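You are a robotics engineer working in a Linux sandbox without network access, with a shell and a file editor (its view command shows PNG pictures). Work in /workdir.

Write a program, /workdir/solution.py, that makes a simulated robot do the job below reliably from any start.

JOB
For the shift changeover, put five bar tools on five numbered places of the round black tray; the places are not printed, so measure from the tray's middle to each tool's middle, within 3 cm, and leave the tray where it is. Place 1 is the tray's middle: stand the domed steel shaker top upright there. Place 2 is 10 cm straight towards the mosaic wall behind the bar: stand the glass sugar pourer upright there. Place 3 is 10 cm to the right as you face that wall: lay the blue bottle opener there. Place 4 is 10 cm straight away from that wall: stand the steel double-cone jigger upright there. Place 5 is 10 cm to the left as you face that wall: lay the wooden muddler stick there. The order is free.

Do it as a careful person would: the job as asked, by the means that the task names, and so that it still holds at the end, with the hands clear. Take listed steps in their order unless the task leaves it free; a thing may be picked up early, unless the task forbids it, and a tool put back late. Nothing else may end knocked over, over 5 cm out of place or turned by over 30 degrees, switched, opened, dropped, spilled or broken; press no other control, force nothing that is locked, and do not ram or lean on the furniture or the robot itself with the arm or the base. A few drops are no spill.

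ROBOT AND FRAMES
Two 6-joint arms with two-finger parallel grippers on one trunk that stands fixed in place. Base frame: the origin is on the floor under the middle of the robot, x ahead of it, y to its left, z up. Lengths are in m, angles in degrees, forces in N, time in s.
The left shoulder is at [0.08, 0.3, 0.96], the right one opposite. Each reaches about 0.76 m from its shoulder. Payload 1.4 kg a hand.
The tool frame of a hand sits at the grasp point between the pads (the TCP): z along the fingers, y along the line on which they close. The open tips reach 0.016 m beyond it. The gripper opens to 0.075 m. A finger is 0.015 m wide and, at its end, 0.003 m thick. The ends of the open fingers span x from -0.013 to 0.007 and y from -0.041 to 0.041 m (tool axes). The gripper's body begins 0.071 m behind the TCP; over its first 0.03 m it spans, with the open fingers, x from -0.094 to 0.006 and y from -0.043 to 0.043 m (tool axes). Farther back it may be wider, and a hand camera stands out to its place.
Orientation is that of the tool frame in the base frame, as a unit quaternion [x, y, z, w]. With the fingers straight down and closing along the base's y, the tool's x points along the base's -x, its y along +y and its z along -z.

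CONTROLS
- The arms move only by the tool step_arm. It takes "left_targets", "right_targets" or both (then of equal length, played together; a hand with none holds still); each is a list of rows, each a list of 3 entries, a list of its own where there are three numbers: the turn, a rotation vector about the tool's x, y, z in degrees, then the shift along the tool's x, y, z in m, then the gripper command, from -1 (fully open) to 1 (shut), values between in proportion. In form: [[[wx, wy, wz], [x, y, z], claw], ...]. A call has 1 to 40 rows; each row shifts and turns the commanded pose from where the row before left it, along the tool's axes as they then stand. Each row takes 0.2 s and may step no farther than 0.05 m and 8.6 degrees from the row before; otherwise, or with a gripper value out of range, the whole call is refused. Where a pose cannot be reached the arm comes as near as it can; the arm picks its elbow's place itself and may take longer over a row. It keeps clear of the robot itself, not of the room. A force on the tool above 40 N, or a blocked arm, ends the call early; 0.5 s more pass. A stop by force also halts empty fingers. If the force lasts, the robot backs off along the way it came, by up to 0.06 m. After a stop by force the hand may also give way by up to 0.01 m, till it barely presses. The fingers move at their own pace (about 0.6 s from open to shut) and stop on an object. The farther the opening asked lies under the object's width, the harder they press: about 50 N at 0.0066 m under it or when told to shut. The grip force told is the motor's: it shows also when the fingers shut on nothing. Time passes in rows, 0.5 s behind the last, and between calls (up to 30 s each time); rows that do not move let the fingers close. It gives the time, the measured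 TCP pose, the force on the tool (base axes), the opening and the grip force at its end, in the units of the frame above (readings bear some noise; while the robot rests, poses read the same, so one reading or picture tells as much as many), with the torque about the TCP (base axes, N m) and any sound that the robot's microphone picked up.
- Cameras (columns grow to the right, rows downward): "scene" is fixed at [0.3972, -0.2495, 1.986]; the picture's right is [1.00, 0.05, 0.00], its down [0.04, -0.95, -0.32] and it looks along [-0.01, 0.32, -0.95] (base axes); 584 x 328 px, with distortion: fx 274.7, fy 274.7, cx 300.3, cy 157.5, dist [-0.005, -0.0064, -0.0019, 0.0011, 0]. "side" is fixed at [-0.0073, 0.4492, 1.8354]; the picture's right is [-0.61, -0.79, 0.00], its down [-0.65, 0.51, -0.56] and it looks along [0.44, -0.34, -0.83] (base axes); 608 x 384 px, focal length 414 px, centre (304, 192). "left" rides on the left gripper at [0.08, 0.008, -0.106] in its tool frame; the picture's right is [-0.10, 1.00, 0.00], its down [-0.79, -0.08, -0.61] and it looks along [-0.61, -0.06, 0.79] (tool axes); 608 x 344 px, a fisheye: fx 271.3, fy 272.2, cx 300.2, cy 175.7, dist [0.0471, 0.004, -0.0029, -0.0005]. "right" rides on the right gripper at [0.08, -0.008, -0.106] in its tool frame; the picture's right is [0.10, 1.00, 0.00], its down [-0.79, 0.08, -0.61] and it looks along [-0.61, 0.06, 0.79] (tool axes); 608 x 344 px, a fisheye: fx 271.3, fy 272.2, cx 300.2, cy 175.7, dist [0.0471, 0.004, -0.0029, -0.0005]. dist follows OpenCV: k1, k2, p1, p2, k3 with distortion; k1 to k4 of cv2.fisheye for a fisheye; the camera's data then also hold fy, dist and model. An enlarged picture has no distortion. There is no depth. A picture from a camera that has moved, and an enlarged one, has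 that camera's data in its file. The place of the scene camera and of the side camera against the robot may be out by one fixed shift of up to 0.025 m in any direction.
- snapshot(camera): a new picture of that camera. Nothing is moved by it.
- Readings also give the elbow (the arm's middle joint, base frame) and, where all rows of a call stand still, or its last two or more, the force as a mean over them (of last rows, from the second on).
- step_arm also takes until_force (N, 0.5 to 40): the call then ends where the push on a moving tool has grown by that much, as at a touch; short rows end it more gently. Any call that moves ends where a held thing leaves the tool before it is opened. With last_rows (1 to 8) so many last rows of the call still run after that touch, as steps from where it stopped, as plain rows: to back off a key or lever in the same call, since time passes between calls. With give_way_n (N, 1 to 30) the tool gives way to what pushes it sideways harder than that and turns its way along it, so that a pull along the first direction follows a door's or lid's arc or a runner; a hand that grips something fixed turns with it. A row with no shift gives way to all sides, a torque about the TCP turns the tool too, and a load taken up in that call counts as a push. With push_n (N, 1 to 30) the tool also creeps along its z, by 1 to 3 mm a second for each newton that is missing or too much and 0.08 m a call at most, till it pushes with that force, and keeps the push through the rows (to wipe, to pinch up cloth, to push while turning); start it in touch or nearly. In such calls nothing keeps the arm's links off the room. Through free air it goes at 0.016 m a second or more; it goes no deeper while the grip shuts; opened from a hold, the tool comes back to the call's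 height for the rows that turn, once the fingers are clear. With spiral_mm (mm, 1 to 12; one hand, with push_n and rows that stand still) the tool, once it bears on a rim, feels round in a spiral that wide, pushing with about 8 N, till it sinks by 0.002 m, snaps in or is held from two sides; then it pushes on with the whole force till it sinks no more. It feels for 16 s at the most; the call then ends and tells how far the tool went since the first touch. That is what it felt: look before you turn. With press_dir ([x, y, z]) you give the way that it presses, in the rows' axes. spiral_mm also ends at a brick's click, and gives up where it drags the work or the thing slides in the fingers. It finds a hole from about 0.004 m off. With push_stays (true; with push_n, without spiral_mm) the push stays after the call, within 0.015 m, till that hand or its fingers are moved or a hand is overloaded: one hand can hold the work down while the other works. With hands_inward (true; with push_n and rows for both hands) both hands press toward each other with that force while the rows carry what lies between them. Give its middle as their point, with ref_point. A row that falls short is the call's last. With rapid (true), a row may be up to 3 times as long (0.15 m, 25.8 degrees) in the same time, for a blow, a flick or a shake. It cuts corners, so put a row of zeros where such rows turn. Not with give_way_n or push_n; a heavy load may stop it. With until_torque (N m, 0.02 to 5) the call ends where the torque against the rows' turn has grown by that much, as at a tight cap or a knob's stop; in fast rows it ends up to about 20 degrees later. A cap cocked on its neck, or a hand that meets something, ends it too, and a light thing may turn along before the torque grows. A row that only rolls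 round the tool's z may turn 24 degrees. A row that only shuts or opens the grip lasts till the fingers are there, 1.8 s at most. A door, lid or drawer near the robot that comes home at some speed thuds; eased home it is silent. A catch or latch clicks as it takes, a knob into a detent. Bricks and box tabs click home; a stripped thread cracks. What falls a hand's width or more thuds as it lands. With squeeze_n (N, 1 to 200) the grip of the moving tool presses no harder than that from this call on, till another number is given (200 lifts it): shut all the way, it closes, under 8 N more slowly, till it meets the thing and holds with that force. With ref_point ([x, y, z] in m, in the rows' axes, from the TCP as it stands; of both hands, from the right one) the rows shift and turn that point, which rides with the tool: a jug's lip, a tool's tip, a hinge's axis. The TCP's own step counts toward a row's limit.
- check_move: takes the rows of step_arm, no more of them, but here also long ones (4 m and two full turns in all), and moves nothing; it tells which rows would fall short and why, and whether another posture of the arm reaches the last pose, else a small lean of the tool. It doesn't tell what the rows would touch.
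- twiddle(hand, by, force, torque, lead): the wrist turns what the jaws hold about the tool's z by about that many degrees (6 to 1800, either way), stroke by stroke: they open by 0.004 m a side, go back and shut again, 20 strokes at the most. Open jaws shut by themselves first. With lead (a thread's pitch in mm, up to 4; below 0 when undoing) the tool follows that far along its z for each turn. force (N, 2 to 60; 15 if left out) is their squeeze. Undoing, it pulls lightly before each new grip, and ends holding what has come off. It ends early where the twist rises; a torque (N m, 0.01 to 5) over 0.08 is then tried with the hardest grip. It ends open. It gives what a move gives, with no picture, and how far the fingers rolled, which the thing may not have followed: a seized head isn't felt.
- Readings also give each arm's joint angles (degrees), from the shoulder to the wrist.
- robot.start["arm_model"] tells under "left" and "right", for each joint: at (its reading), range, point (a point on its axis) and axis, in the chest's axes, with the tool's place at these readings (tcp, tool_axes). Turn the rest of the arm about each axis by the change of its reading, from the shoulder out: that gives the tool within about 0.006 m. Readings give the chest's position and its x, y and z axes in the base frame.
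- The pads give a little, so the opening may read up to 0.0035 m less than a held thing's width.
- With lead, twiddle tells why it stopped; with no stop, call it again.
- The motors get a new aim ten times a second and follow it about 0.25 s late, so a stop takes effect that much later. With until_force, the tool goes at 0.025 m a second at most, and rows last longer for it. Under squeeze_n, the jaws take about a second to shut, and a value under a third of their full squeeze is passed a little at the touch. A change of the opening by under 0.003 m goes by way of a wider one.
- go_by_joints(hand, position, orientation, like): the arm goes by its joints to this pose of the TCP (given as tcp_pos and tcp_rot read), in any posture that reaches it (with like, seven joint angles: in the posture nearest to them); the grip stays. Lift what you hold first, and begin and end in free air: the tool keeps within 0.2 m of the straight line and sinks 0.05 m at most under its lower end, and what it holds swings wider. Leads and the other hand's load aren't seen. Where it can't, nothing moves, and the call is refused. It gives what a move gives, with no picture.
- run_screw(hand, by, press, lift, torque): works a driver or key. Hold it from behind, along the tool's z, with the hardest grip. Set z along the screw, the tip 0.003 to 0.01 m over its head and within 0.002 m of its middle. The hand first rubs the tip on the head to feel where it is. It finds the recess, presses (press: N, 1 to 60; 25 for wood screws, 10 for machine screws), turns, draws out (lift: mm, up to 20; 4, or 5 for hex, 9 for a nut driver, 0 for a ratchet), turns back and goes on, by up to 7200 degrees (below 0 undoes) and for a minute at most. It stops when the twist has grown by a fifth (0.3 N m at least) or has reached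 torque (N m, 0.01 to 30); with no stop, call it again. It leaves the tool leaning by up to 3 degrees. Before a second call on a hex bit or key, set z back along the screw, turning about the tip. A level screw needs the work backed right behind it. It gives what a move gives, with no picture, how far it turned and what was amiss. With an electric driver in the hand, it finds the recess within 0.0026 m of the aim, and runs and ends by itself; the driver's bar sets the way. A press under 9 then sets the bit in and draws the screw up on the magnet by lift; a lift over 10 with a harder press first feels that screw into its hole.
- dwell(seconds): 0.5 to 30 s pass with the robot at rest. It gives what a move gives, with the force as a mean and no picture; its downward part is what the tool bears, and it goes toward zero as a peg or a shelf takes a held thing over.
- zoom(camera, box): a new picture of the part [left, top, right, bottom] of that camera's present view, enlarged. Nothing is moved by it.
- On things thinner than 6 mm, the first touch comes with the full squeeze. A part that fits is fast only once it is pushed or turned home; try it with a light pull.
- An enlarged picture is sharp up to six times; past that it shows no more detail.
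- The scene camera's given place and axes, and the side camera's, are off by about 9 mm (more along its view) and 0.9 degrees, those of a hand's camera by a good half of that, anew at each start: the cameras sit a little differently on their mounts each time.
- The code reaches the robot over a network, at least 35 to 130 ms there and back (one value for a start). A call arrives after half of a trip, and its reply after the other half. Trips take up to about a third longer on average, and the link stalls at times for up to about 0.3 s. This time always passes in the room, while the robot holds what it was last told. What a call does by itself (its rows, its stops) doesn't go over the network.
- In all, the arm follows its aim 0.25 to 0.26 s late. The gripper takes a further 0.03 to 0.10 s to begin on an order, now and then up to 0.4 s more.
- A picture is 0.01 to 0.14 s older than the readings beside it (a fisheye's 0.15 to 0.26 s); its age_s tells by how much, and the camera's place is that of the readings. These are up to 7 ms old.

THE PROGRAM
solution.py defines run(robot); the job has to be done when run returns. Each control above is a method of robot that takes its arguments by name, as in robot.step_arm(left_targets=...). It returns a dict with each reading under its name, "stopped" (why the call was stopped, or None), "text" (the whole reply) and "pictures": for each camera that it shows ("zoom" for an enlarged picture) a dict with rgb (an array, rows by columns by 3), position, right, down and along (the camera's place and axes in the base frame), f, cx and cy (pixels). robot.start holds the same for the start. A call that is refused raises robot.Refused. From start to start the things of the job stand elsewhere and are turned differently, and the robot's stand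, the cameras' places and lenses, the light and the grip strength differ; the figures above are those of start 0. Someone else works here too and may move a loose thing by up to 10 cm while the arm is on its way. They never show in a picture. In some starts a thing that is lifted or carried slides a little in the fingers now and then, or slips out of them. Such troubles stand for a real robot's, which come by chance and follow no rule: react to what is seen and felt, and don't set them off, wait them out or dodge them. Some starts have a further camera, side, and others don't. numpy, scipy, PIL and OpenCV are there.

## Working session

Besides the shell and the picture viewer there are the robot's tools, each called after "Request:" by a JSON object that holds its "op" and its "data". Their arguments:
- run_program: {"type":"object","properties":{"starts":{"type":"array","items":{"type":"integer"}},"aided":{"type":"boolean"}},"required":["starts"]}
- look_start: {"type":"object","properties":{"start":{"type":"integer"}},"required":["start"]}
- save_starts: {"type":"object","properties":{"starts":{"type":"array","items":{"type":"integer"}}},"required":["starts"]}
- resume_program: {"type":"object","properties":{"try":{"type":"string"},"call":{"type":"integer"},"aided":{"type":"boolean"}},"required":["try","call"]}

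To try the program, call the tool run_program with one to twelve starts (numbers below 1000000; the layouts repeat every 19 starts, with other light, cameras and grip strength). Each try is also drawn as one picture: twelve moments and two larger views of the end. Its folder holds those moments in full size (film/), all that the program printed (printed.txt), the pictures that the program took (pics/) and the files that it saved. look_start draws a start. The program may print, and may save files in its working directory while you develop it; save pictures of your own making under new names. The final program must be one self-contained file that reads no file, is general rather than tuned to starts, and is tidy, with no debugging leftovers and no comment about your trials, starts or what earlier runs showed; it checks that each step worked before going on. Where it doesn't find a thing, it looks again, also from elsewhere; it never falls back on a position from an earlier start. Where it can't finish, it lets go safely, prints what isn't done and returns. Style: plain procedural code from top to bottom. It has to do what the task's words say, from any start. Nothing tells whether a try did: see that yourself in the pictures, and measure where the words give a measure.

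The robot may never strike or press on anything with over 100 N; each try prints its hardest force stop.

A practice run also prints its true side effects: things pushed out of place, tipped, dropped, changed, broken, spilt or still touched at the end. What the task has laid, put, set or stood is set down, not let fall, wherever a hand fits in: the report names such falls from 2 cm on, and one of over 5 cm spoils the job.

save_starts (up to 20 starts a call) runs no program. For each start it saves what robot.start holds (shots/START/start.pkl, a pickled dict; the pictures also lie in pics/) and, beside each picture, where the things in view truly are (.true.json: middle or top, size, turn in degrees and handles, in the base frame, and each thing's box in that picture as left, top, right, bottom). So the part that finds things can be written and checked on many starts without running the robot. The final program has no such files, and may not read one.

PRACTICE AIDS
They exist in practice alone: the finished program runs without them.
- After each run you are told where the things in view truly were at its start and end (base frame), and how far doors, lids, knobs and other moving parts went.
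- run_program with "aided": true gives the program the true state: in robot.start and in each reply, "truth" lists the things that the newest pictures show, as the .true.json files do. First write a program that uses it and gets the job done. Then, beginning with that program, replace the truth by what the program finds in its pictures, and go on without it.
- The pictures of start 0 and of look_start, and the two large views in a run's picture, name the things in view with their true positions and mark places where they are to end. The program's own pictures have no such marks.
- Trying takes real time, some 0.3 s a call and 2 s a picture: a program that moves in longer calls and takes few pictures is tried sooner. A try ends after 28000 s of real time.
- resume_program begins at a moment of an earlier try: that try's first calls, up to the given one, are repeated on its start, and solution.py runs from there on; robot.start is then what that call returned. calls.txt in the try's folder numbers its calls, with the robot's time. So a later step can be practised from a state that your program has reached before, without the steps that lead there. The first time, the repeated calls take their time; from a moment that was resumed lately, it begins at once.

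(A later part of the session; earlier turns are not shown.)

```bash
cd /workdir/src; cat e_move.py
```

```text
# ---------------------------------------------------------------- moving the arms
# For each hand, world keeps the true pose it is meant to have ("aim"), the joint angles added to that against
# friction ("trim"), the weight it bears ("load"), and the joint angles and opening last asked ("command", "opening").

def read_pose(world, hand):
    reading = world["reading"]
    return np.array(reading[hand + "_tcp_pos"]), Rotation.from_quat(reading[hand + "_tcp_rot"]).as_matrix()


def read_joints(world, hand):
    return joints_for(hand, read_pose(world, hand))


def true_pose(world, hand):
    return true_pose_at(hand, read_joints(world, hand), world["fixes"][hand])


def stay(world, hand):
    """Makes the pose that the hand has its aim, with nothing added."""
    world["aim"][hand], world["trim"][hand], world["load"][hand] = true_pose(world, hand), np.zeros(6), 0.0


def take_over(world, hand):
    """Goes on from where the hand is, as the robot does after a stop."""
    world["command"][hand] = read_joints(world, hand)
    stay(world, hand)


def play(robot, world, hand, rows):
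    """Runs rows of turn and shift; returns whether all of them ran."""
    claw = 1 - 2 * world["opening"][hand] / FULL_OPENING
    world["reading"] = robot.step_arm(**{hand + "_targets": [[row[:3], row[3:], claw] for row in rows.tolist()]})
    if world["reading"]["stopped"] or any("out of reach" in key for key in world["reading"]):
        take_over(world, hand)
        return False
    return True


def rows_between(hand, joints):
    """The rows of step_arm that lead through these joint angles."""
    positions, axes = pose_for(hand, joints)
    turns = Rotation.from_matrix(axes[:-1].swapaxes(1, 2) @ axes[1:]).as_rotvec(degrees=True)
    return np.hstack([turns, np.einsum("ni,nij->nj", np.diff(positions, axis=0), axes[:-1])])


def command_for(world, hand, poses):
    """The joint angles to ask for, so that the soft arm takes these true poses."""
    joints = readings_at(hand, poses, world["fixes"][hand])
    rise = (pose_for(hand, joints[:, None] + 1e-5 * np.eye(6))[0] - pose_for(hand, joints)[0][:, None])[..., 2] / 1e-5
    sag = world["load"][hand] * rise / JOINT_STIFFNESS
    return np.clip(joints + world["trim"][hand] + sag, JOINT_LOW, JOINT_HIGH)


def follow(robot, world, hand, way, speed):
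    """Takes the hand along a way at this speed, starting and ending gently; returns whether it got there."""
    path = np.vstack([world["command"][hand], command_for(world, hand, along_way(hand, way, np.linspace(0, 1, 121)))])
    seconds = np.r_[0, np.cumsum(np.linalg.norm(rows_between(hand, path) * np.repeat([0.0055, 1], 3), axis=1))] / speed
    count = min(int(seconds[-1] / 0.2) + 3, 39)
    pace = np.r_[0, np.minimum(np.minimum(np.arange(count) + 1, np.arange(count, 0, -1)), 3), 0]
    times = np.cumsum(pace) / pace.sum() * seconds[-1]
    world["aim"][hand], world["command"][hand] = way[1], path[-1]
    return play(robot, world, hand, rows_between(hand, np.column_stack([np.interp(times, seconds, q) for q in path.T])))


def go_straight(robot, world, hand, pose, speed=0.06):
    return follow(robot, world, hand, direct_way(hand, world["aim"][hand], pose), speed)


def go_round(robot, world, hand, pose):
    """Takes the empty hand to a pose on a way that keeps clear of the things; returns whether it got there."""
    way, clear = find_way(world, hand, world["aim"][hand], pose, hand_balls(world["opening"][hand]), world["things"])
    return clear and follow(robot, world, hand, way, 0.17)


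def add_trim(world, hand):
    missing = readings_at(hand, world["aim"][hand], world["fixes"][hand]) - read_joints(world, hand)
    world["trim"][hand] = np.clip(world["trim"][hand] + missing, -MOST_TRIM, MOST_TRIM)


def settle(robot, world, hand, tolerance, tries):
    """Trims the command until the hand rests at its aim; returns False if the arm was stopped."""
    for _ in range(tries):
        if np.linalg.norm(world["aim"][hand][0] - true_pose(world, hand)[0]) < tolerance:
            break
        add_trim(world, hand)
        if not go_straight(robot, world, hand, world["aim"][hand]):
            return False
    return True


def set_opening(robot, world, hand, opening):
    world["opening"][hand] = opening
    play(robot, world, hand, np.zeros((1, 6)))


def park(robot, world, hand):
    """Takes the empty hand beside the robot, out of the scene camera's view of the counter."""
    joints = PARKED * (SIDES[hand], 1, 1, 1, 1, 1)
    world["trim"][hand] = np.zeros(6)
    pose = true_pose_at(hand, joints, world["fixes"][hand])
    for _ in range(3):
        way, _ = find_way(world, hand, world["aim"][hand], pose, hand_balls(world["opening"][hand]), world["things"])
        if follow(robot, world, hand, way, 0.17):
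            position, axes = pose_for(hand, joints)
            world["reading"] = robot.go_by_joints(hand=hand, position=position.tolist(),
                                                  orientation=Rotation.from_matrix(axes).as_quat().tolist())
            return


# ---------------------------------------------------------------- looking

def zoom_boxes(picture):
    """Parts of a fixed camera's view that cover the counter at about a millimetre to a pixel."""
    size = np.array(picture["rgb"].shape[1::-1])
    width, height = (size * picture["f"] / 1000).astype(int)
    spots = np.stack(np.meshgrid(*[np.arange(*ends, 0.02) for ends in COUNTER_AREA], [COUNTER + 0.05]), -1)
    pixels = project(picture, spots.reshape(-1, 3))
    pixels = pixels[((pixels > 0) & (pixels < size - 4)).all(1)]
    boxes = []
    while len(pixels):
        top = min(int(pixels[:, 1].min()), size[1] - height)
        in_row = pixels[:, 1] < top + height - 3
        for left in range(int(pixels[in_row, 0].min()), int(pixels[in_row, 0].max()) + 1, width - 4):
            left = min(left, size[0] - width)
            boxes.append([int(left), int(top), int(left + width), int(top + height)])
        pixels = pixels[~in_row]
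    return boxes


def scene_view(robot):
    boxes = zoom_boxes(robot.start["pictures"]["scene"])
    view = joined([robot.zoom(camera="scene", box=box)["pictures"]["zoom"] for box in boxes])
    return {**view, "pivot": view["position"], "levers": {"scene": np.eye(6)}}


def hand_view(robot, world, hand):
    """What the hand's camera sees, with the camera given in the tool frame."""
    picture, pose = robot.snapshot(camera=hand)["pictures"][hand], read_pose(world, hand)
    return {**in_frame(picture, *pose), **features(picture["rgb"]), "pivot": np.zeros(3), "levers": {},
            "joints": joints_for(hand, pose), "opening": world["reading"][hand + "_gripper_width"]}


def true_view(world, hand, view):
    return in_the_room(view, world["fingers"][hand], true_pose_at(hand, view["joints"], world["fixes"][hand]))


def overview_poses(hand, spot):
    """Poses high over the counter from which the hand's camera sees a spot and the things on its side."""
    side = SIDES[hand]
    bearing, far = yaw_of(spot - shoulder(hand)), apart(spot, shoulder(hand))
    for aside, out, height, tilt, roll in ((30, 0.33, 1.11, 25, 20), (0, far - 0.19, 1.11, 27, 0),
                                           (0, far - 0.22, 1.13, 33, -25)):
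        yaw = bearing + side * np.radians(aside)
        position = shoulder(hand) * (1, 1, 0) + np.clip(out, 0.31, 0.40) * level(yaw) + height * UP
        yield position, tool_axes(yaw, np.radians(tilt), side * np.radians(roll))


def overviews(robot, world, hand, spot):
    world["opening"][hand] = FULL_OPENING
    views = [hand_view(robot, world, hand) for pose in overview_poses(hand, spot) if go_round(robot, world, hand, pose)]
    park(robot, world, hand)
    return views


def first_survey(robot, world):
    """Finds the things and calibrates the cameras and the hands on them."""
    scene = scene_view(robot)
    world["things"] = find_all(scene, {})
    hand_views = {hand: overviews(robot, world, hand, world["things"][TRAY]["middle"]) for hand in SIDES}
    calibrate(world, scene, hand_views)
    for hand in SIDES:
        stay(world, hand)


def survey(robot, world):
    """Finds the things anew with the scene camera."""
    scene = scene_view(robot)
    things = find_all(corrected(scene, world["fixes"]), world["things"])
    spreads = {name: np.array([0.004, 0.004, 1e-5, 0.05]) for name in things}
    adjust([scene], things, world["fixes"], spreads, (2, 1.5))
    world["things"] = things


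# ---------------------------------------------------------------- handling a tool

def carried_along(pose, name, before, after):
    """The pose that holds a thing at its new place as the given one did at its old."""
    yaw = yaw_of(after["axis"]) - yaw_of(before["axis"]) if name in LYING else 0.0
    rotation = turn(yaw * UP)
    return after["middle"] + rotation @ (pose[0] - before["middle"]), rotation @ pose[1]


def holds(world, hand, name):
    least, greatest = HELD_WIDTH[name]
    return least < world["reading"][hand + "_gripper_width"] < greatest


def look_closely(robot, world, move):
    """Brings the hand before the tool; returns the grasp on it as it is seen from there, or None."""
    name, hand, thing = move["name"], move["hand"], world["things"][move["name"]]
    world["opening"][hand] = move["opening"]
    if not go_round(robot, world, hand, backed(move["pick"])):
        return None
    score, seen = find_close_up(true_view(world, hand, hand_view(robot, world, hand)), name, thing)
    return carried_along(move["pick"], name, thing, seen) if score > SEEN_SCORE else None


def grip(robot, world, hand, name, pose):
    """Goes in to the grasp and shuts the fingers; returns whether they hold the tool."""
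    for distance in (0.055, 0.025, 0.0):
        add_trim(world, hand)
        if not go_straight(robot, world, hand, backed(pose, distance)):
            return False
    if not settle(robot, world, hand, 0.0025, 2):
        return False
    set_opening(robot, world, hand, 0.0)
    return holds(world, hand, name)


def carry(robot, world, hand, name, way):
    """Takes up the tool's weight, lifts it and takes it along the way; returns whether it got there in the hand."""
    world["trim"][hand], world["load"][hand] = np.zeros(6), 0.6 * WEIGHT[name]
    if go_straight(robot, world, hand, world["aim"][hand], 0.04):
        world["load"][hand] = WEIGHT[name]
        follow(robot, world, hand, way, 0.11)
    return holds(world, hand, name) and apart(true_pose(world, hand)[0], way[1][0]) < 0.025


def set_down(robot, world, hand, pose):
    """Lowers the tool, then takes its weight off the soft arm and presses lightly until the arm is held back."""
    add_trim(world, hand)
    go_straight(robot, world, hand, raised(pose, -0.003), 0.03)
    world["trim"][hand], world["load"][hand] = np.zeros(6), 0.0
    for depth in (0.012, 0.024, 0.036, 0.048):
        go_straight(robot, world, hand, raised(pose, -depth), 0.03)
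        if true_pose(world, hand)[0][2] - (pose[0][2] - depth) > 0.009:
            break


def let_go(robot, world, hand, opening):
    """Takes the strain off the arm, opens the fingers and draws them back."""
    stay(world, hand)
    go_straight(robot, world, hand, world["aim"][hand])
    set_opening(robot, world, hand, opening)
    go_straight(robot, world, hand, backed(world["aim"][hand]))


def transfer(robot, world, move):
    """Makes one move and parks the hand."""
    name, hand = move["name"], move["hand"]
    pick = look_closely(robot, world, move)
    if pick is not None:
        others = {other: thing for other, thing in world["things"].items() if other != name}
        balls = np.vstack([hand_balls(HELD_WIDTH[name][1]), held_balls(name, move["goal"], move["place"])])
        way, clear = find_way(world, hand, raised(pick), raised(move["place"]), balls, others)
        if clear:
            if grip(robot, world, hand, name, pick):
                if carry(robot, world, hand, name, way):
                    set_down(robot, world, hand, move["place"])
                    world["things"][name] = move["goal"]
                elif holds(world, hand, name):
                    back, _ = find_way(world, hand, world["aim"][hand], raised(pick), balls, others)
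                    follow(robot, world, hand, back, 0.08)
                    set_down(robot, world, hand, pick)
            let_go(robot, world, hand, OPENING[name])
    park(robot, world, hand)


def misplaced(things, tolerance):
    return frozenset(name for name in PLACES if name not in things
                     or apart(things[name]["middle"], place_of(name, things)) > tolerance)


def run(robot):
    world = {"reading": robot.start, "things": {}, "fixes": dict.fromkeys(SIDES, np.zeros(6)), "fingers": {},
             "command": {}, "aim": {}, "trim": {}, "load": {},
             "opening": dict.fromkeys(SIDES, FULL_OPENING), "random": np.random.default_rng(0)}
    for hand in SIDES:
        take_over(world, hand)
        pose = world["aim"][hand]
        go_straight(robot, world, hand, raised(pose, max(0.0, COUNTER + 0.095 - pose[0][2])), 0.12)
        park(robot, world, hand)
    first_survey(robot, world)
    for _ in range(9):
        to_do = misplaced(world["things"], GOOD_ENOUGH) & set(world["things"])
        move = next_move(world, world["things"], to_do)
        if move is None:
            break
        transfer(robot, world, move)
        survey(robot, world)
    for name in misplaced(world["things"], ALLOWED):
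        print("Not done: the", name, "is not on its place.")
```

```bash
cd /workdir/dev; cat wrap.py; cat lg.py; cat cu.py; cat common.py; cat ed.py; ls; du -sh ../runs; df -h /workdir | tail -1
```

```text
# ======== development logging (not part of the final program)
import pickle as _pk, time as _tm, traceback as _tb, copy as _cp
_LOG = []
class _Spy:
    def __init__(s, r): s.r = r; s.start = r.start; s.Refused = r.Refused
    def __getattr__(s, n):
        f = getattr(s.r, n)
        def g(**k):
            try: r = f(**k)
            except s.r.Refused as e:
                _LOG.append(('refused', n, k, str(e))); raise
            _LOG.append(('call', n, k, _slim(r))); return r
        return g
def _slim(r):
    r = dict(r); r['pictures'] = {c: {**p, 'rgb': cv2.imencode('.png', p['rgb'])[1].tobytes()} for c, p in (r.get('pictures') or {}).items()}
    return r
def _note(name, what):
    f = globals()[name]
    def g(*a, **k):
        _LOG.append(('enter', name)); t = _tm.process_time(); r = f(*a, **k)
        _LOG.append(('note', name, _cp.deepcopy(what(a, r)), _tm.process_time() - t)); return r
    globals()[name] = g
_note('next_move', lambda a, r: (r, a[1]))
_note('find', lambda a, r: (a[1], r))
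_note('find_close_up', lambda a, r: (a[1], a[2], r))
_note('find_fingers', lambda a, r: r)
_note('calibrate', lambda a, r: (r, a[0]['things'], a[0]['fixes'], a[0]['fixes'], a[0]['fingers']))
_note('survey', lambda a, r: a[1]['things'])
_note('find_way', lambda a, r: r[1])
_note('follow', lambda a, r: (a[2], a[3][1], true_pose(a[1], a[2]), a[1]['trim'][a[2]], r, a[1]['command'][a[2]], read_joints(a[1], a[2]), a[1]['load'][a[2]]))
for _n in ('look_closely', 'grip', 'carry'): _note(_n, lambda a, r: r is not None and (isinstance(r, tuple) or bool(r)))
_run = run
def run(robot):
    _LOG.append(('start', _slim(robot.start)))
    try: _run(_Spy(robot))
    except Exception: print(_tb.format_exc()[-900:])
    _pk.dump(_LOG, open('log.pkl', 'wb'))
import pickle,sys,glob,numpy as np,cv2
from sol import *
np.set_printoptions(linewidth=220,precision=1,suppress=True)
def mm(v): return '['+' '.join('%d'%round(x*1000) for x in v)+']'
def f1(v): return '['+' '.join('%.0f'%x for x in v)+']'
def path_of(a): return sorted(glob.glob(f'/workdir/runs/{a}*/log.pkl' if '_' not in a else f'/workdir/runs/{a}/log.pkl'))[-1]
def load(a): return pickle.load(open(path_of(a),'rb'))
def unslim(r):
    r=dict(r); r['pictures']={c:{**p,'rgb':cv2.imdecode(np.frombuffer(p['rgb'],np.uint8),1)} for c,p in r['pictures'].items()}; return r
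def show(L,lo=0,hi=9999,moves=True):
    n=0; last=None
    for e in L:
        if e[0]=='call':
            n+=1
            if 't' in e[3]: last=e[3]
        if not lo<=n<=hi: continue
        if e[0]=='refused': print('REFUSED',e[1],e[3])
        if e[0]=='call':
            r=e[3]; odd=[k for k in r if 'reach' in k or 'sound' in k or 'heard' in k]
            if r.get('stopped') or odd: print(n,e[1],'STOP',r.get('stopped'),[(k,r[k]) for k in odd])
            if e[1]=='step_arm' and moves:
                h='left' if 'left_targets' in e[2] else 'right'; rows=e[2][h+'_targets']
                if len(rows)==1: print(n,h,'claw %.2f'%rows[0][2],'w',r[h+'_gripper_width'],'grip',r[h+'_finger_force'],'F',f1(r[h+'_contact_force']))
        if e[0]=='note':
            k,v=e[1],e[2]
            if k=='follow' and moves: print(n,' t%.0f'%last['t'],v[0][0],'aim',mm(v[1][0]),'err',mm(v[2][0]-v[1][0]),'rot %.1f'%np.degrees(Rotation.from_matrix(v[2][1].T@v[1][1]).magnitude()),'trim',np.degrees(v[3]),'dq',np.degrees(v[6]-v[5]),'F',f1(last[v[0]+'_contact_force']),'w %.1f'%(last[v[0]+'_gripper_width']*1000),'' if v[4] else 'FAILED')
            if k=='next_move' and v[0]: m=v[0]; print(n,'MOVE',m['name'],m['hand'],'tilt %.0f'%np.degrees(np.arccos(-m['pick'][1][2,2])),'cost %.1f'%m['cost'],mm(m['pick'][0]),mm(m['place'][0]),'%.0fs'%e[3])
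            if k=='find_close_up': print(n,'LOOK',v[0],'%.2f'%v[2][0],'shift',mm(v[2][1]['middle']-v[1]['middle']),'yaw %.0f'%np.degrees(yaw_of(v[2][1]['axis'])))
            if k=='survey': print(n,'SURVEY',' '.join('%s %s'%(a[:4],mm(t['middle'][:2])) for a,t in v.items()),'%.0fs'%e[3])
            if k=='find' and (v[1][0]<0.7 or not moves and 0): print(n,'  find',v[0],'%.2f'%v[1][0],mm(v[1][1]['middle']))
            if k=='calibrate': print(n,'CAL %.2f'%v[0],*[np.degrees(v[2][a]) for a in SIDES],' '.join('%s %s'%(a[:4],mm(t['middle'][:2])) for a,t in v[1].items()))
            if k in('find_way','look_closely','grip','carry') and not v: print(n,k,'FAILED')
if __name__=='__main__':
    a=sys.argv[2:]
    show(load(sys.argv[1]),int(a[0]) if a else 0,int(a[1]) if a else 9999,bool(a))
"""close-up views of runs"""
from lg import *
from vis import gam,grid
from tp import things_of
class R:
    def __init__(s,r): s.r=r
    def snapshot(s,camera): return unslim(s.r)
def closeups(run):
    L=load(run); out=[]; n=0
    for e in L:
        if e[0]=='call':
            n+=1
            if 't' in e[3]: last=e[3]
            if e[1]=='snapshot': snap=(e[2]['camera'],e[3],last,n)
        if e[0]=='note' and e[1]=='calibrate': W=dict(fixes=e[2][2],fingers=e[2][4])
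        if e[0]=='note' and e[1]=='find_close_up':
            h=snap[0]; v=true_view(W,h,hand_view(R(snap[1]),{'reading':snap[2]},h))
            out.append(dict(run=run,n=snap[3],hand=h,view=v,name=e[2][0],expected=e[2][1],score=e[2][2][0],seen=e[2][2][1]))
    return out
def overlay(v,things,k=2):
    im=cv2.resize(gam(v['rgb']),None,fx=k,fy=k,interpolation=cv2.INTER_CUBIC)
    for n,t,c in things: 
        for p in project(v,outline(n,t,v['position'])[0]): cv2.circle(im,(int(k*(p[0]+.5)),int(k*(p[1]+.5))),1,c,-1)
    return im
def crop(c,things,k=3,w=180,h=200):
    v=c['view']; u=project(v,c['expected']['middle'])[0]; x=int(np.clip(u-w/2,0,608-w))
    return overlay(v,things,k)[:k*h,k*x:k*(x+w)]
def both(c,t=None): return [crop(c,[]),crop(c,[(c['name'],t or c['seen'],(0,255,0))])]
if __name__=='__main__':
    ims=[]
    for a in sys.argv[1:]:
        run,ns=a.split(':'); C={c['n']:c for c in closeups(run)}
        for n in ns.split(','): ims+=both(C[int(n)])
    grid(ims,4,'../v/a.png')
import pickle, json, glob, numpy as np
def truth(s):
    T={}
    for f in glob.glob(f'/workdir/shots/{s}/pics/*.true.json'):
        for t in json.load(open(f))['things']: T[t['name']]=t
    return T
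def start(s):
    return pickle.load(open(f'/workdir/shots/{s}/start.pkl','rb'))
def dataset():
    out=[]
    for f in sorted(glob.glob('/workdir/runs/00[67]_start*/log.pkl')):
        out.append((int(f.split('start')[1].split('/')[0]),f))
    return sorted(out)
def load(f):
    L=pickle.load(open(f,'rb')); D=dict(tiles=[],cal=[])
    for t,r in L:
        if 'left_tcp_pos' in r: last=r
        if t=='tile': D['tiles'].append(r['pictures']['zoom'])
        if t=='park': D['scene']=r['pictures']['scene']
        if t=='start': D['start']=r
        if t.startswith('cal'): h=t.split()[1]; D['cal'].append((h,r['pictures'][h],last))
    return D
def sub(f,a,b):
    f='/workdir/src/'+f; s=open(f).read(); assert s.count(a)>=1,(f,a); open(f,'w').write(s.replace(a,b))
def between(f,a,b,new):
    f='/workdir/src/'+f; s=open(f).read(); i=s.index(a); j=s.index(b,i+1) if b else len(s); open(f,'w').write(s[:i]+new+s[j:])
ana1.pkl
ana1.py
ca.py
cal0.pkl
cal1.pkl
cands.pkl
col.py
common.py
cu.py
det.py
det2.py
det3.py
ed.py
ex5.py
ex5b.py
ex5c.py
ex5d.py
exp5.py
exp6.py
explore1.py
explore2.py
explore3.py
explore4.py
fingerpics.pkl
kin.py
lg.py
model.py
mos.py
mv.py
o0
o1
proj.py
pv0.pkl
pv1.pkl
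reach.py
sol.py
t0.py
t1.py
t2.py
t3.pkl
t3.py
tc.py
te.py
te0.pkl
te1.pkl
te2.py
tf.py
tf2.py
tf3.py
tp.py
tt.py
vis.py
wrap.py
969M	../runs
/dev/vda        252G  2.7G   79G   4% /
```

Request:
{"op": "run_program", "data": {"starts": [8,12,13,15,16,18,19,20], "aided": true}}

```text
start 8: the program ran to its end; ended at 322 s after 147 calls; force stops 0; side effects: none; picture: runs/018_start8/film.png
truly, at the start (base frame, m): shaker top middle [0.491, -0.178, 0.946], turned 10.0 degrees; round tray middle [0.579, 0.058, 0.912], turned -90.0 degrees; sugar pourer middle [0.635, -0.195, 0.967], turned -155.0 degrees; bottle opener middle [0.571, -0.296, 0.912], turned 0.0 degrees; jigger middle [0.596, 0.375, 0.944], turned 64.0 degrees; muddler middle [0.525, 0.291, 0.914], turned 0.0 degrees
truly, at the end (base frame, m): shaker top middle [0.583, 0.054, 0.95], turned 29.0 degrees; round tray middle [0.579, 0.058, 0.912], turned -90.0 degrees; sugar pourer middle [0.683, 0.056, 0.971], turned -175.0 degrees; bottle opener middle [0.587, -0.041, 0.916], turned 1.0 degrees; jigger middle [0.481, 0.06, 0.948], turned 25.0 degrees; muddler middle [0.577, 0.15, 0.918], turned 0.0 degrees

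start 12: the program ran to its end; ended at 319 s after 148 calls; force stops 0; side effects: none; picture: runs/018_start12/film.png
truly, at the start (base frame, m): shaker top middle [0.501, -0.206, 0.946], turned 82.0 degrees; round tray middle [0.559, 0.081, 0.912], turned -90.0 degrees; sugar pourer middle [0.666, -0.278, 0.967], turned 109.0 degrees; bottle opener middle [0.546, -0.358, 0.912], turned 0.0 degrees; jigger middle [0.647, 0.526, 0.944], turned 12.0 degrees; muddler middle [0.494, 0.394, 0.914], turned 0.0 degrees
truly, at the end (base frame, m): shaker top middle [0.568, 0.08, 0.95], turned 114.0 degrees; round tray middle [0.559, 0.081, 0.912], turned -90.0 degrees; sugar pourer middle [0.667, 0.078, 0.971], turned 128.0 degrees; bottle opener middle [0.555, -0.02, 0.916], turned 2.0 degrees; jigger middle [0.451, 0.089, 0.948], turned -39.0 degrees; muddler middle [0.562, 0.175, 0.918], turned 0.0 degrees

start 13: the program ran to its end; ended at 389 s after 185 calls; force stops 0; side effects: none; picture: runs/018_start13/film.png
truly, at the start (base frame, m): shaker top middle [0.52, -0.182, 0.946], turned -13.0 degrees; round tray middle [0.572, 0.115, 0.912], turned -90.0 degrees; sugar pourer middle [0.664, -0.169, 0.967], turned 114.0 degrees; bottle opener middle [0.637, -0.271, 0.912], turned 0.0 degrees; jigger middle [0.667, 0.443, 0.944], turned 152.0 degrees; muddler middle [0.651, 0.372, 0.914], turned 0.0 degrees
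truly, at the end (base frame, m): shaker top middle [0.575, 0.115, 0.95], turned 14.0 degrees; round tray middle [0.572, 0.115, 0.912], turned -90.0 degrees; sugar pourer middle [0.676, 0.111, 0.971], turned 148.0 degrees; bottle opener middle [0.59, 0.014, 0.916], turned -2.0 degrees; jigger middle [0.47, 0.122, 0.948], turned 122.0 degrees; muddler middle [0.566, 0.21, 0.918], turned 0.0 degrees

start 15: the program ran to its end; ended at 358 s after 155 calls; force stops 0; side effects: none; picture: runs/018_start15/film.png
truly, at the start (base frame, m): shaker top middle [0.416, -0.194, 0.946], turned 82.0 degrees; round tray middle [0.581, 0.088, 0.912], turned -90.0 degrees; sugar pourer middle [0.528, -0.173, 0.967], turned -127.0 degrees; bottle opener middle [0.56, -0.409, 0.912], turned 0.0 degrees; jigger middle [0.489, 0.549, 0.944], turned 97.0 degrees; muddler middle [0.577, 0.31, 0.914], turned 0.0 degrees
truly, at the end (base frame, m): shaker top middle [0.587, 0.087, 0.95], turned 114.0 degrees; round tray middle [0.581, 0.088, 0.912], turned -90.0 degrees; sugar pourer middle [0.686, 0.084, 0.971], turned -95.0 degrees; bottle opener middle [0.574, -0.012, 0.916], turned 2.0 degrees; jigger middle [0.489, 0.091, 0.948], turned 36.0 degrees; muddler middle [0.581, 0.183, 0.918], turned 0.0 degrees

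start 16: the program ran to its end; ended at 350 s after 162 calls; force stops 0; side effects: none; picture: runs/018_start16/film.png
truly, at the start (base frame, m): shaker top middle [0.559, -0.339, 0.946], turned -15.0 degrees; round tray middle [0.526, -0.063, 0.912], turned -90.0 degrees; sugar pourer middle [0.68, -0.385, 0.967], turned 120.0 degrees; bottle opener middle [0.51, -0.506, 0.912], turned 0.0 degrees; jigger middle [0.571, 0.346, 0.944], turned -105.0 degrees; muddler middle [0.645, 0.178, 0.914], turned 0.0 degrees
truly, at the end (base frame, m): shaker top middle [0.532, -0.062, 0.95], turned 21.0 degrees; round tray middle [0.526, -0.063, 0.912], turned -90.0 degrees; sugar pourer middle [0.619, -0.07, 0.971], turned 158.0 degrees; bottle opener middle [0.525, -0.159, 0.916], turned 3.0 degrees; jigger middle [0.429, -0.072, 0.948], turned -157.0 degrees; muddler middle [0.521, 0.03, 0.918], turned 0.0 degrees

start 18: the program ran to its end; ended at 324 s after 140 calls; force stops 0; side effects: none; picture: runs/018_start18/film.png
truly, at the start (base frame, m): shaker top middle [0.474, -0.104, 0.946], turned 10.0 degrees; round tray middle [0.419, 0.144, 0.912], turned -90.0 degrees; sugar pourer middle [0.694, -0.036, 0.967], turned 76.0 degrees; bottle opener middle [0.563, -0.277, 0.912], turned 0.0 degrees; jigger middle [0.601, 0.516, 0.944], turned 94.0 degrees; muddler middle [0.616, 0.405, 0.914], turned 0.0 degrees
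truly, at the end (base frame, m): shaker top middle [0.43, 0.149, 0.95], turned 30.0 degrees; round tray middle [0.419, 0.144, 0.912], turned -90.0 degrees; sugar pourer middle [0.512, 0.129, 0.971], turned 96.0 degrees; bottle opener middle [0.422, 0.045, 0.916], turned 1.0 degrees; jigger middle [0.316, 0.147, 0.948], turned 43.0 degrees; muddler middle [0.418, 0.237, 0.918], turned 0.0 degrees

start 19: the program ran to its end; ended at 314 s after 152 calls; force stops 0; side effects: none; picture: runs/018_start19/film.png
truly, at the start (base frame, m): shaker top middle [0.401, -0.261, 0.946], turned 151.0 degrees; round tray middle [0.527, 0.028, 0.912], turned -90.0 degrees; sugar pourer middle [0.514, -0.212, 0.967], turned 91.0 degrees; bottle opener middle [0.499, -0.364, 0.912], turned 0.0 degrees; jigger middle [0.499, 0.541, 0.944], turned -11.0 degrees; muddler middle [0.521, 0.391, 0.914], turned 0.0 degrees
truly, at the end (base frame, m): shaker top middle [0.535, 0.028, 0.95], turned 171.0 degrees; round tray middle [0.527, 0.028, 0.912], turned -90.0 degrees; sugar pourer middle [0.638, 0.031, 0.971], turned 110.0 degrees; bottle opener middle [0.523, -0.073, 0.916], turned 2.0 degrees; jigger middle [0.428, 0.031, 0.948], turned -68.0 degrees; muddler middle [0.529, 0.121, 0.918], turned 0.0 degrees

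start 20: the program ran to its end; ended at 365 s after 175 calls; force stops 0; side effects: none; picture: runs/018_start20/film.png
truly, at the start (base frame, m): shaker top middle [0.505, -0.155, 0.946], turned -44.0 degrees; round tray middle [0.485, 0.106, 0.912], turned -90.0 degrees; sugar pourer middle [0.734, -0.088, 0.967], turned -174.0 degrees; bottle opener middle [0.529, -0.372, 0.912], turned 0.0 degrees; jigger middle [0.454, 0.34, 0.944], turned 107.0 degrees; muddler middle [0.604, 0.37, 0.914], turned 0.0 degrees
truly, at the end (base frame, m): shaker top middle [0.487, 0.106, 0.95], turned -44.0 degrees; round tray middle [0.485, 0.106, 0.912], turned -90.0 degrees; sugar pourer middle [0.578, 0.107, 0.971], turned -154.0 degrees; bottle opener middle [0.483, 0.007, 0.916], turned 2.0 degrees; jigger middle [0.39, 0.112, 0.948], turned 69.0 degrees; muddler middle [0.49, 0.198, 0.918], turned 0.0 degrees
```

```bash
cd /workdir/dev; for s in 8 12 13 15 16 18 19 20; do echo == $s; python lg.py 018_start$s | grep -v SURVEY | grep -v "  find" | cut -c1-200; done
```

```text
== 8
30 CAL 0.81 [ 0.1 -0.2 -0.  -1.3  0.1 -1.6] [-0.1 -0.1 -0.  -0.7  1.6  0.7] tray [581 56] mudd [527 290] bott [571 -297] suga [638 -199] shak [493 -179] jigg [600 374]
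30 MOVE bottle opener right tilt 36 cost 1.4 [545 -297 920] [555 -44 924] 2s
32 LOOK bottle opener 0.56 shift [3 3 -4] yaw -0
53 MOVE muddler left tilt 33 cost 0.6 [527 290 920] [581 151 924] 1s
55 LOOK muddler 0.89 shift [5 0 -4] yaw -1
78 MOVE sugar pourer right tilt 81 cost 2.4 [637 -198 1019] [681 57 1024] 1s
80 LOOK sugar pourer 0.48 shift [4 9 1] yaw 0
101 MOVE shaker top right tilt 57 cost 0.8 [493 -179 973] [581 57 978] 1s
103 LOOK shaker top 0.37 shift [3 3 0] yaw 0
124 MOVE jigger left tilt 42 cost 0.3 [599 374 972] [481 57 976] 0s
126 LOOK jigger 0.71 shift [4 3 0] yaw 0
== 12
30 CAL 0.81 [ 0.1 -0.  -0.  -2.5  1.1 -2.1] [ 0.1 -0.1 -0.  -0.4 -0.2 -4.6] tray [563 80] mudd [499 394] bott [546 -359] suga [671 -282] shak [502 -207] jigg [654 526]
30 MOVE muddler left tilt 33 cost 0.5 [499 394 920] [563 174 924] 2s
32 LOOK muddler 0.85 shift [-4 0 -1] yaw -1
54 MOVE sugar pourer right tilt 81 cost 1.8 [670 -282 1019] [663 80 1024] 1s
56 LOOK sugar pourer 0.43 shift [-1 7 1] yaw 0
77 MOVE bottle opener right tilt 36 cost 1.3 [521 -359 920] [537 -20 924] 1s
79 LOOK bottle opener 0.65 shift [11 4 -9] yaw -1
102 MOVE shaker top right tilt 54 cost 0.7 [502 -207 973] [563 80 978] 0s
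104 LOOK shaker top 0.34 shift [3 4 0] yaw 0
125 MOVE jigger left tilt 57 cost 0.8 [653 526 972] [463 80 976] 0s
127 LOOK jigger 0.60 shift [8 6 0] yaw 0
== 13
30 CAL 0.77 [ 0.  -0.1  0.   0.4  0.5  2.5] [ 0.1 -0.3 -0.  -1.2  0.4 -1.3] tray [576 114] mudd [653 372] bott [637 -272] suga [671 -171] shak [524 -182] jigg [669 443]
30 MOVE shaker top left tilt 60 cost 1.6 [524 -182 973] [576 114 978] 2s
32 LOOK shaker top 0.09 shift [-9 9 0] yaw 0
32 look_closely FAILED
42 MOVE sugar pourer right tilt 87 cost 5.4 [670 -172 1019] [676 114 1024] 1s
44 LOOK sugar pourer 0.29 shift [0 6 3] yaw 0
67 MOVE shaker top right tilt 60 cost 1.7 [478 -261 973] [576 114 978] 1s
69 LOOK shaker top 0.34 shift [-12 -1 -1] yaw 0
90 MOVE bottle opener right tilt 42 cost 2.9 [615 -272 920] [550 14 924] 0s
92 LOOK bottle opener 0.56 shift [-13 2 0] yaw 1
114 MOVE jigger left tilt 54 cost 0.7 [669 443 972] [476 114 976] 0s
116 LOOK jigger 0.59 shift [11 0 0] yaw 0
137 MOVE shaker top left tilt 39 cost 0.7 [591 124 977] [576 114 978] 0s
139 LOOK shaker top 0.47 shift [-3 -2 2] yaw 0
160 MOVE muddler left tilt 39 cost 4.1 [653 372 920] [576 208 924] 0s
162 LOOK muddler 0.72 shift [5 -2 -5] yaw -0
== 15
28 CAL 0.78 [ 0.3 -0.1  0.   1.1 -0.8 -3.3] [ 0.3 -0.1 -0.   2.2 -1.1 -3.1] tray [585 90] mudd [579 312] bott [562 -408] suga [535 -172] shak [420 -194] jigg [493 551]
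28 MOVE bottle opener right tilt 39 cost 1.5 [536 -409 920] [559 -10 924] 2s
30 LOOK bottle opener 0.49 shift [12 3 -8] yaw -1
51 MOVE muddler left tilt 33 cost 3.2 [580 312 920] [585 184 924] 1s
53 LOOK muddler 0.88 shift [1 -2 -1] yaw -0
72 MOVE sugar pourer left tilt 69 cost 1.3 [534 -172 1019] [685 90 1024] 1s
74 LOOK sugar pourer 0.30 shift [5 -19 -3] yaw 0
80 step_arm STOP stopped in row 10 (left hand): the held thing left the tool; the commanded pose is now the measured one []
80 carry FAILED
91 MOVE sugar pourer left tilt 69 cost 1.3 [536 -176 1019] [685 90 1024] 1s
93 LOOK sugar pourer 0.38 shift [-1 -5 9] yaw 0
112 MOVE shaker top left tilt 51 cost 0.6 [420 -194 974] [585 90 978] 0s
114 LOOK shaker top 0.34 shift [-3 0 8] yaw 0
134 MOVE jigger left tilt 36 cost 0.2 [493 551 972] [485 90 976] 0s
136 LOOK jigger 0.62 shift [-1 0 1] yaw 0
== 16
30 CAL 0.76 [ 0.2 -0.   0.1  3.2 -0.4 -0.8] [-0.   0.   0.   1.6 -1.4 -0.5] tray [530 -62] mudd [648 179] bott [510 -505] suga [686 -385] shak [563 -339] jigg [575 348]
30 MOVE bottle opener right tilt 24 cost 1.0 [484 -507 920] [504 -162 924] 2s
32 LOOK bottle opener 0.69 shift [5 0 -5] yaw -1
56 MOVE jigger left tilt 39 cost 0.3 [575 348 972] [430 -62 976] 1s
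58 LOOK jigger 0.63 shift [-2 -3 0] yaw 0
79 MOVE muddler left tilt 36 cost 1.8 [648 179 920] [530 32 924] 1s
81 LOOK muddler 0.87 shift [10 -4 -4] yaw -0
104 MOVE shaker top right tilt 36 cost 0.3 [563 -338 973] [530 -62 978] 0s
106 LOOK shaker top 0.07 shift [-3 7 1] yaw 0
106 look_closely FAILED
116 MOVE shaker top right tilt 36 cost 0.4 [596 -400 973] [530 -62 978] 0s
118 LOOK shaker top 0.50 shift [-3 0 1] yaw 0
139 MOVE sugar pourer right tilt 60 cost 0.9 [686 -386 1019] [630 -62 1024] 0s
141 LOOK sugar pourer 0.48 shift [7 1 0] yaw 0
== 18
29 CAL 0.79 [-0.   0.2  0.1  1.8 -0.2  1.8] [-0.   0.1  0.1 -0.2  1.6 -1.7] tray [423 143] mudd [621 404] bott [564 -280] suga [699 -40] shak [476 -107] jigg [608 517]
29 MOVE bottle opener right tilt 30 cost 1.2 [538 -280 920] [397 43 924] 2s
31 LOOK bottle opener 0.55 shift [5 5 -5] yaw -1
51 MOVE muddler left tilt 36 cost 0.7 [621 404 920] [423 237 924] 1s
53 LOOK muddler 0.79 shift [4 0 -5] yaw -1
74 MOVE shaker top right tilt 45 cost 0.4 [476 -108 973] [423 143 978] 1s
76 LOOK shaker top 0.45 shift [-2 3 1] yaw 0
96 MOVE jigger left tilt 45 cost 0.5 [608 517 972] [323 143 976] 0s
98 LOOK jigger 0.65 shift [5 2 -4] yaw 0
118 MOVE sugar pourer right tilt 72 cost 1.6 [698 -40 1019] [523 143 1024] 0s
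120 LOOK sugar pourer 0.53 shift [17 18 3] yaw 0
== 19
31 CAL 0.78 [ 0.2 -0.3 -0.   0.7  1.7 -0.1] [-0.1 -0.1  0.   2.1 -0.9  1.6] tray [531 28] mudd [523 391] bott [501 -364] suga [519 -212] shak [405 -261] jigg [502 541]
31 MOVE bottle opener right tilt 27 cost 1.0 [475 -365 920] [505 -72 924] 2s
33 LOOK bottle opener 0.60 shift [6 2 -5] yaw -1
56 MOVE muddler left tilt 33 cost 0.5 [523 391 920] [531 122 924] 1s
58 LOOK muddler 0.89 shift [1 1 -1] yaw -0
80 MOVE shaker top right tilt 45 cost 0.4 [406 -261 973] [531 28 978] 1s
82 LOOK shaker top 0.40 shift [-3 1 0] yaw 0
104 MOVE jigger left tilt 36 cost 0.2 [502 541 972] [431 28 976] 1s
106 LOOK jigger 0.66 shift [-1 3 1] yaw 0
128 MOVE sugar pourer right tilt 66 cost 1.1 [519 -213 1019] [631 28 1024] 0s
130 LOOK sugar pourer 0.30 shift [-2 -2 4] yaw 0
== 20
30 CAL 0.77 [0.1 0.  0.1 4.8 2.1 1. ] [ 0.1 -0.1  0.1  1.3 -0.8  1.3] tray [490 105] mudd [608 369] bott [533 -374] suga [743 -90] shak [510 -157] jigg [459 339]
30 MOVE jigger left tilt 27 cost 0.1 [459 339 972] [390 105 976] 2s
32 LOOK jigger 0.41 shift [-2 -1 0] yaw 0
53 MOVE muddler left tilt 33 cost 0.5 [608 369 920] [491 199 924] 1s
55 LOOK muddler 0.83 shift [1 0 -1] yaw -1
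78 MOVE shaker top right tilt 48 cost 1.2 [510 -157 973] [491 105 978] 1s
80 LOOK shaker top 0.45 shift [0 4 -1] yaw 0
101 MOVE sugar pourer right tilt 78 cost 1.8 [741 -90 1019] [591 105 1024] 0s
103 LOOK sugar pourer 0.43 shift [17 14 3] yaw 0
124 MOVE bottle opener right tilt 30 cost 1.3 [507 -375 920] [465 5 924] 0s
126 LOOK bottle opener 0.74 shift [4 4 -9] yaw -1
149 MOVE sugar pourer left tilt 48 cost 0.5 [580 89 1023] [591 105 1024] 0s
151 LOOK sugar pourer 0.48 shift [7 -4 -1] yaw 0
```

```bash
cd /workdir/dev; for s in 8 12 13 15 16 18 19 20; do echo == $s; python lg.py 018_start$s | grep "  find" | awk '{print $3, $4, $5}' | sed 's/\[.*//' | sort | uniq | tr '\n' ';'; echo; done; ls ../runs/018_start13; cat vis.py
```

```text
== 8
bottle opener 0.65;bottle opener 0.68;muddler 0.66 ;muddler 0.67 ;
== 12
bottle opener 0.39;bottle opener 0.41;bottle opener 0.64;muddler 0.66 ;muddler 0.67 ;
== 13
bottle opener 0.43;bottle opener 0.44;bottle opener 0.61;bottle opener 0.62;bottle opener 0.63;bottle opener 0.69;muddler 0.66 ;shaker top 0.30;
== 15
bottle opener 0.46;bottle opener 0.63;jigger 0.68 ;muddler 0.65 ;muddler 0.67 ;
== 16
bottle opener 0.67;bottle opener 0.68;muddler 0.66 ;muddler 0.67 ;shaker top 0.49;
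== 18
bottle opener 0.41;bottle opener 0.42;bottle opener 0.43;bottle opener 0.60;bottle opener 0.65;muddler 0.65 ;
== 19
bottle opener 0.40;bottle opener 0.41;bottle opener 0.65;bottle opener 0.68;muddler 0.65 ;muddler 0.66 ;muddler 0.67 ;
== 20
bottle opener 0.40;bottle opener 0.43;bottle opener 0.44;bottle opener 0.62;bottle opener 0.63;muddler 0.56 ;muddler 0.66 ;muddler 0.67 ;
calls.txt
film
film.png
log.pkl
pics
printed.txt
solution.py
import cv2, numpy as np
def project(pic, pts):
    d = np.asarray(pts, float) - pic["position"]
    x, y, z = d @ pic["right"], d @ pic["down"], d @ pic["along"]
    if pic.get("model") == "fisheye":
        r = np.maximum(np.hypot(x, y), 1e-9); t = np.arctan2(r, z); k = pic["dist"]
        s = t * (1 + k[0] * t**2 + k[1] * t**4 + k[2] * t**6 + k[3] * t**8) / r
        x, y = x * s, y * s
    else:
        z = np.maximum(z, 1e-3); x, y = x / z, y / z
        if "dist" in pic:
            k1, k2, p1, p2, k3 = pic["dist"]; r2 = x * x + y * y
            s = 1 + k1 * r2 + k2 * r2**2 + k3 * r2**3
            x, y = x * s + 2 * p1 * x * y + p2 * (r2 + 2 * x * x), y * s + p1 * (r2 + 2 * y * y) + 2 * p2 * x * y
    return np.stack([pic["cx"] + pic["f"] * x, pic["cy"] + pic.get("fy", pic["f"]) * y], -1)
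def gam(im,g=0.6): return np.ascontiguousarray((255*(im/255.)**g).astype(np.uint8)[:,:,::-1])
def circle(c,r,z,n=90):
    a=np.linspace(0,2*np.pi,n,endpoint=False); return np.stack([c[0]+r*np.cos(a),c[1]+r*np.sin(a),0*a+z],-1)
def dots(im,uv,col,s=1):
    for u,v in uv.reshape(-1,2):
        if np.isfinite(u) and abs(u)<5000 and abs(v)<5000: cv2.circle(im,(int(round(((u+.5)*s-.5)*16)),int(round(((v+.5)*s-.5)*16))),8,col,-1,cv2.LINE_AA,4)
def grid(ims,n,path,size=None):
    size=size or ims[0].shape[1::-1]
    ims=[cv2.resize(i,size,interpolation=cv2.INTER_AREA) if i.shape[1::-1]!=size else i for i in ims]
    ims+=[ims[0]*0]*(-len(ims)%n)
    cv2.imwrite(path,np.vstack([np.hstack(ims[i:i+n]) for i in range(0,len(ims),n)]))
def P(r): return list(r['pictures'].values())[0]
def ortho(pic,c,z,w,h,res):
    xs=c[0]+(h/2-np.arange(int(h/res)))[:,None]*0; 
    X,Y=np.meshgrid(c[0]+h/2-np.arange(int(h/res))*res,c[1]+w/2-np.arange(int(w/res))*res,indexing='ij')
    uv=project(pic,np.stack([X,Y,0*X+z],-1)).astype(np.float32)
    return cv2.remap(pic['rgb'],uv[...,0],uv[...,1],cv2.INTER_CUBIC)
```

```bash
cd /workdir/dev; python cu.py 018_start18:120 018_start20:103 018_start15:74,93 018_start13:44 018_start19:130
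```

```text
(no output)
```

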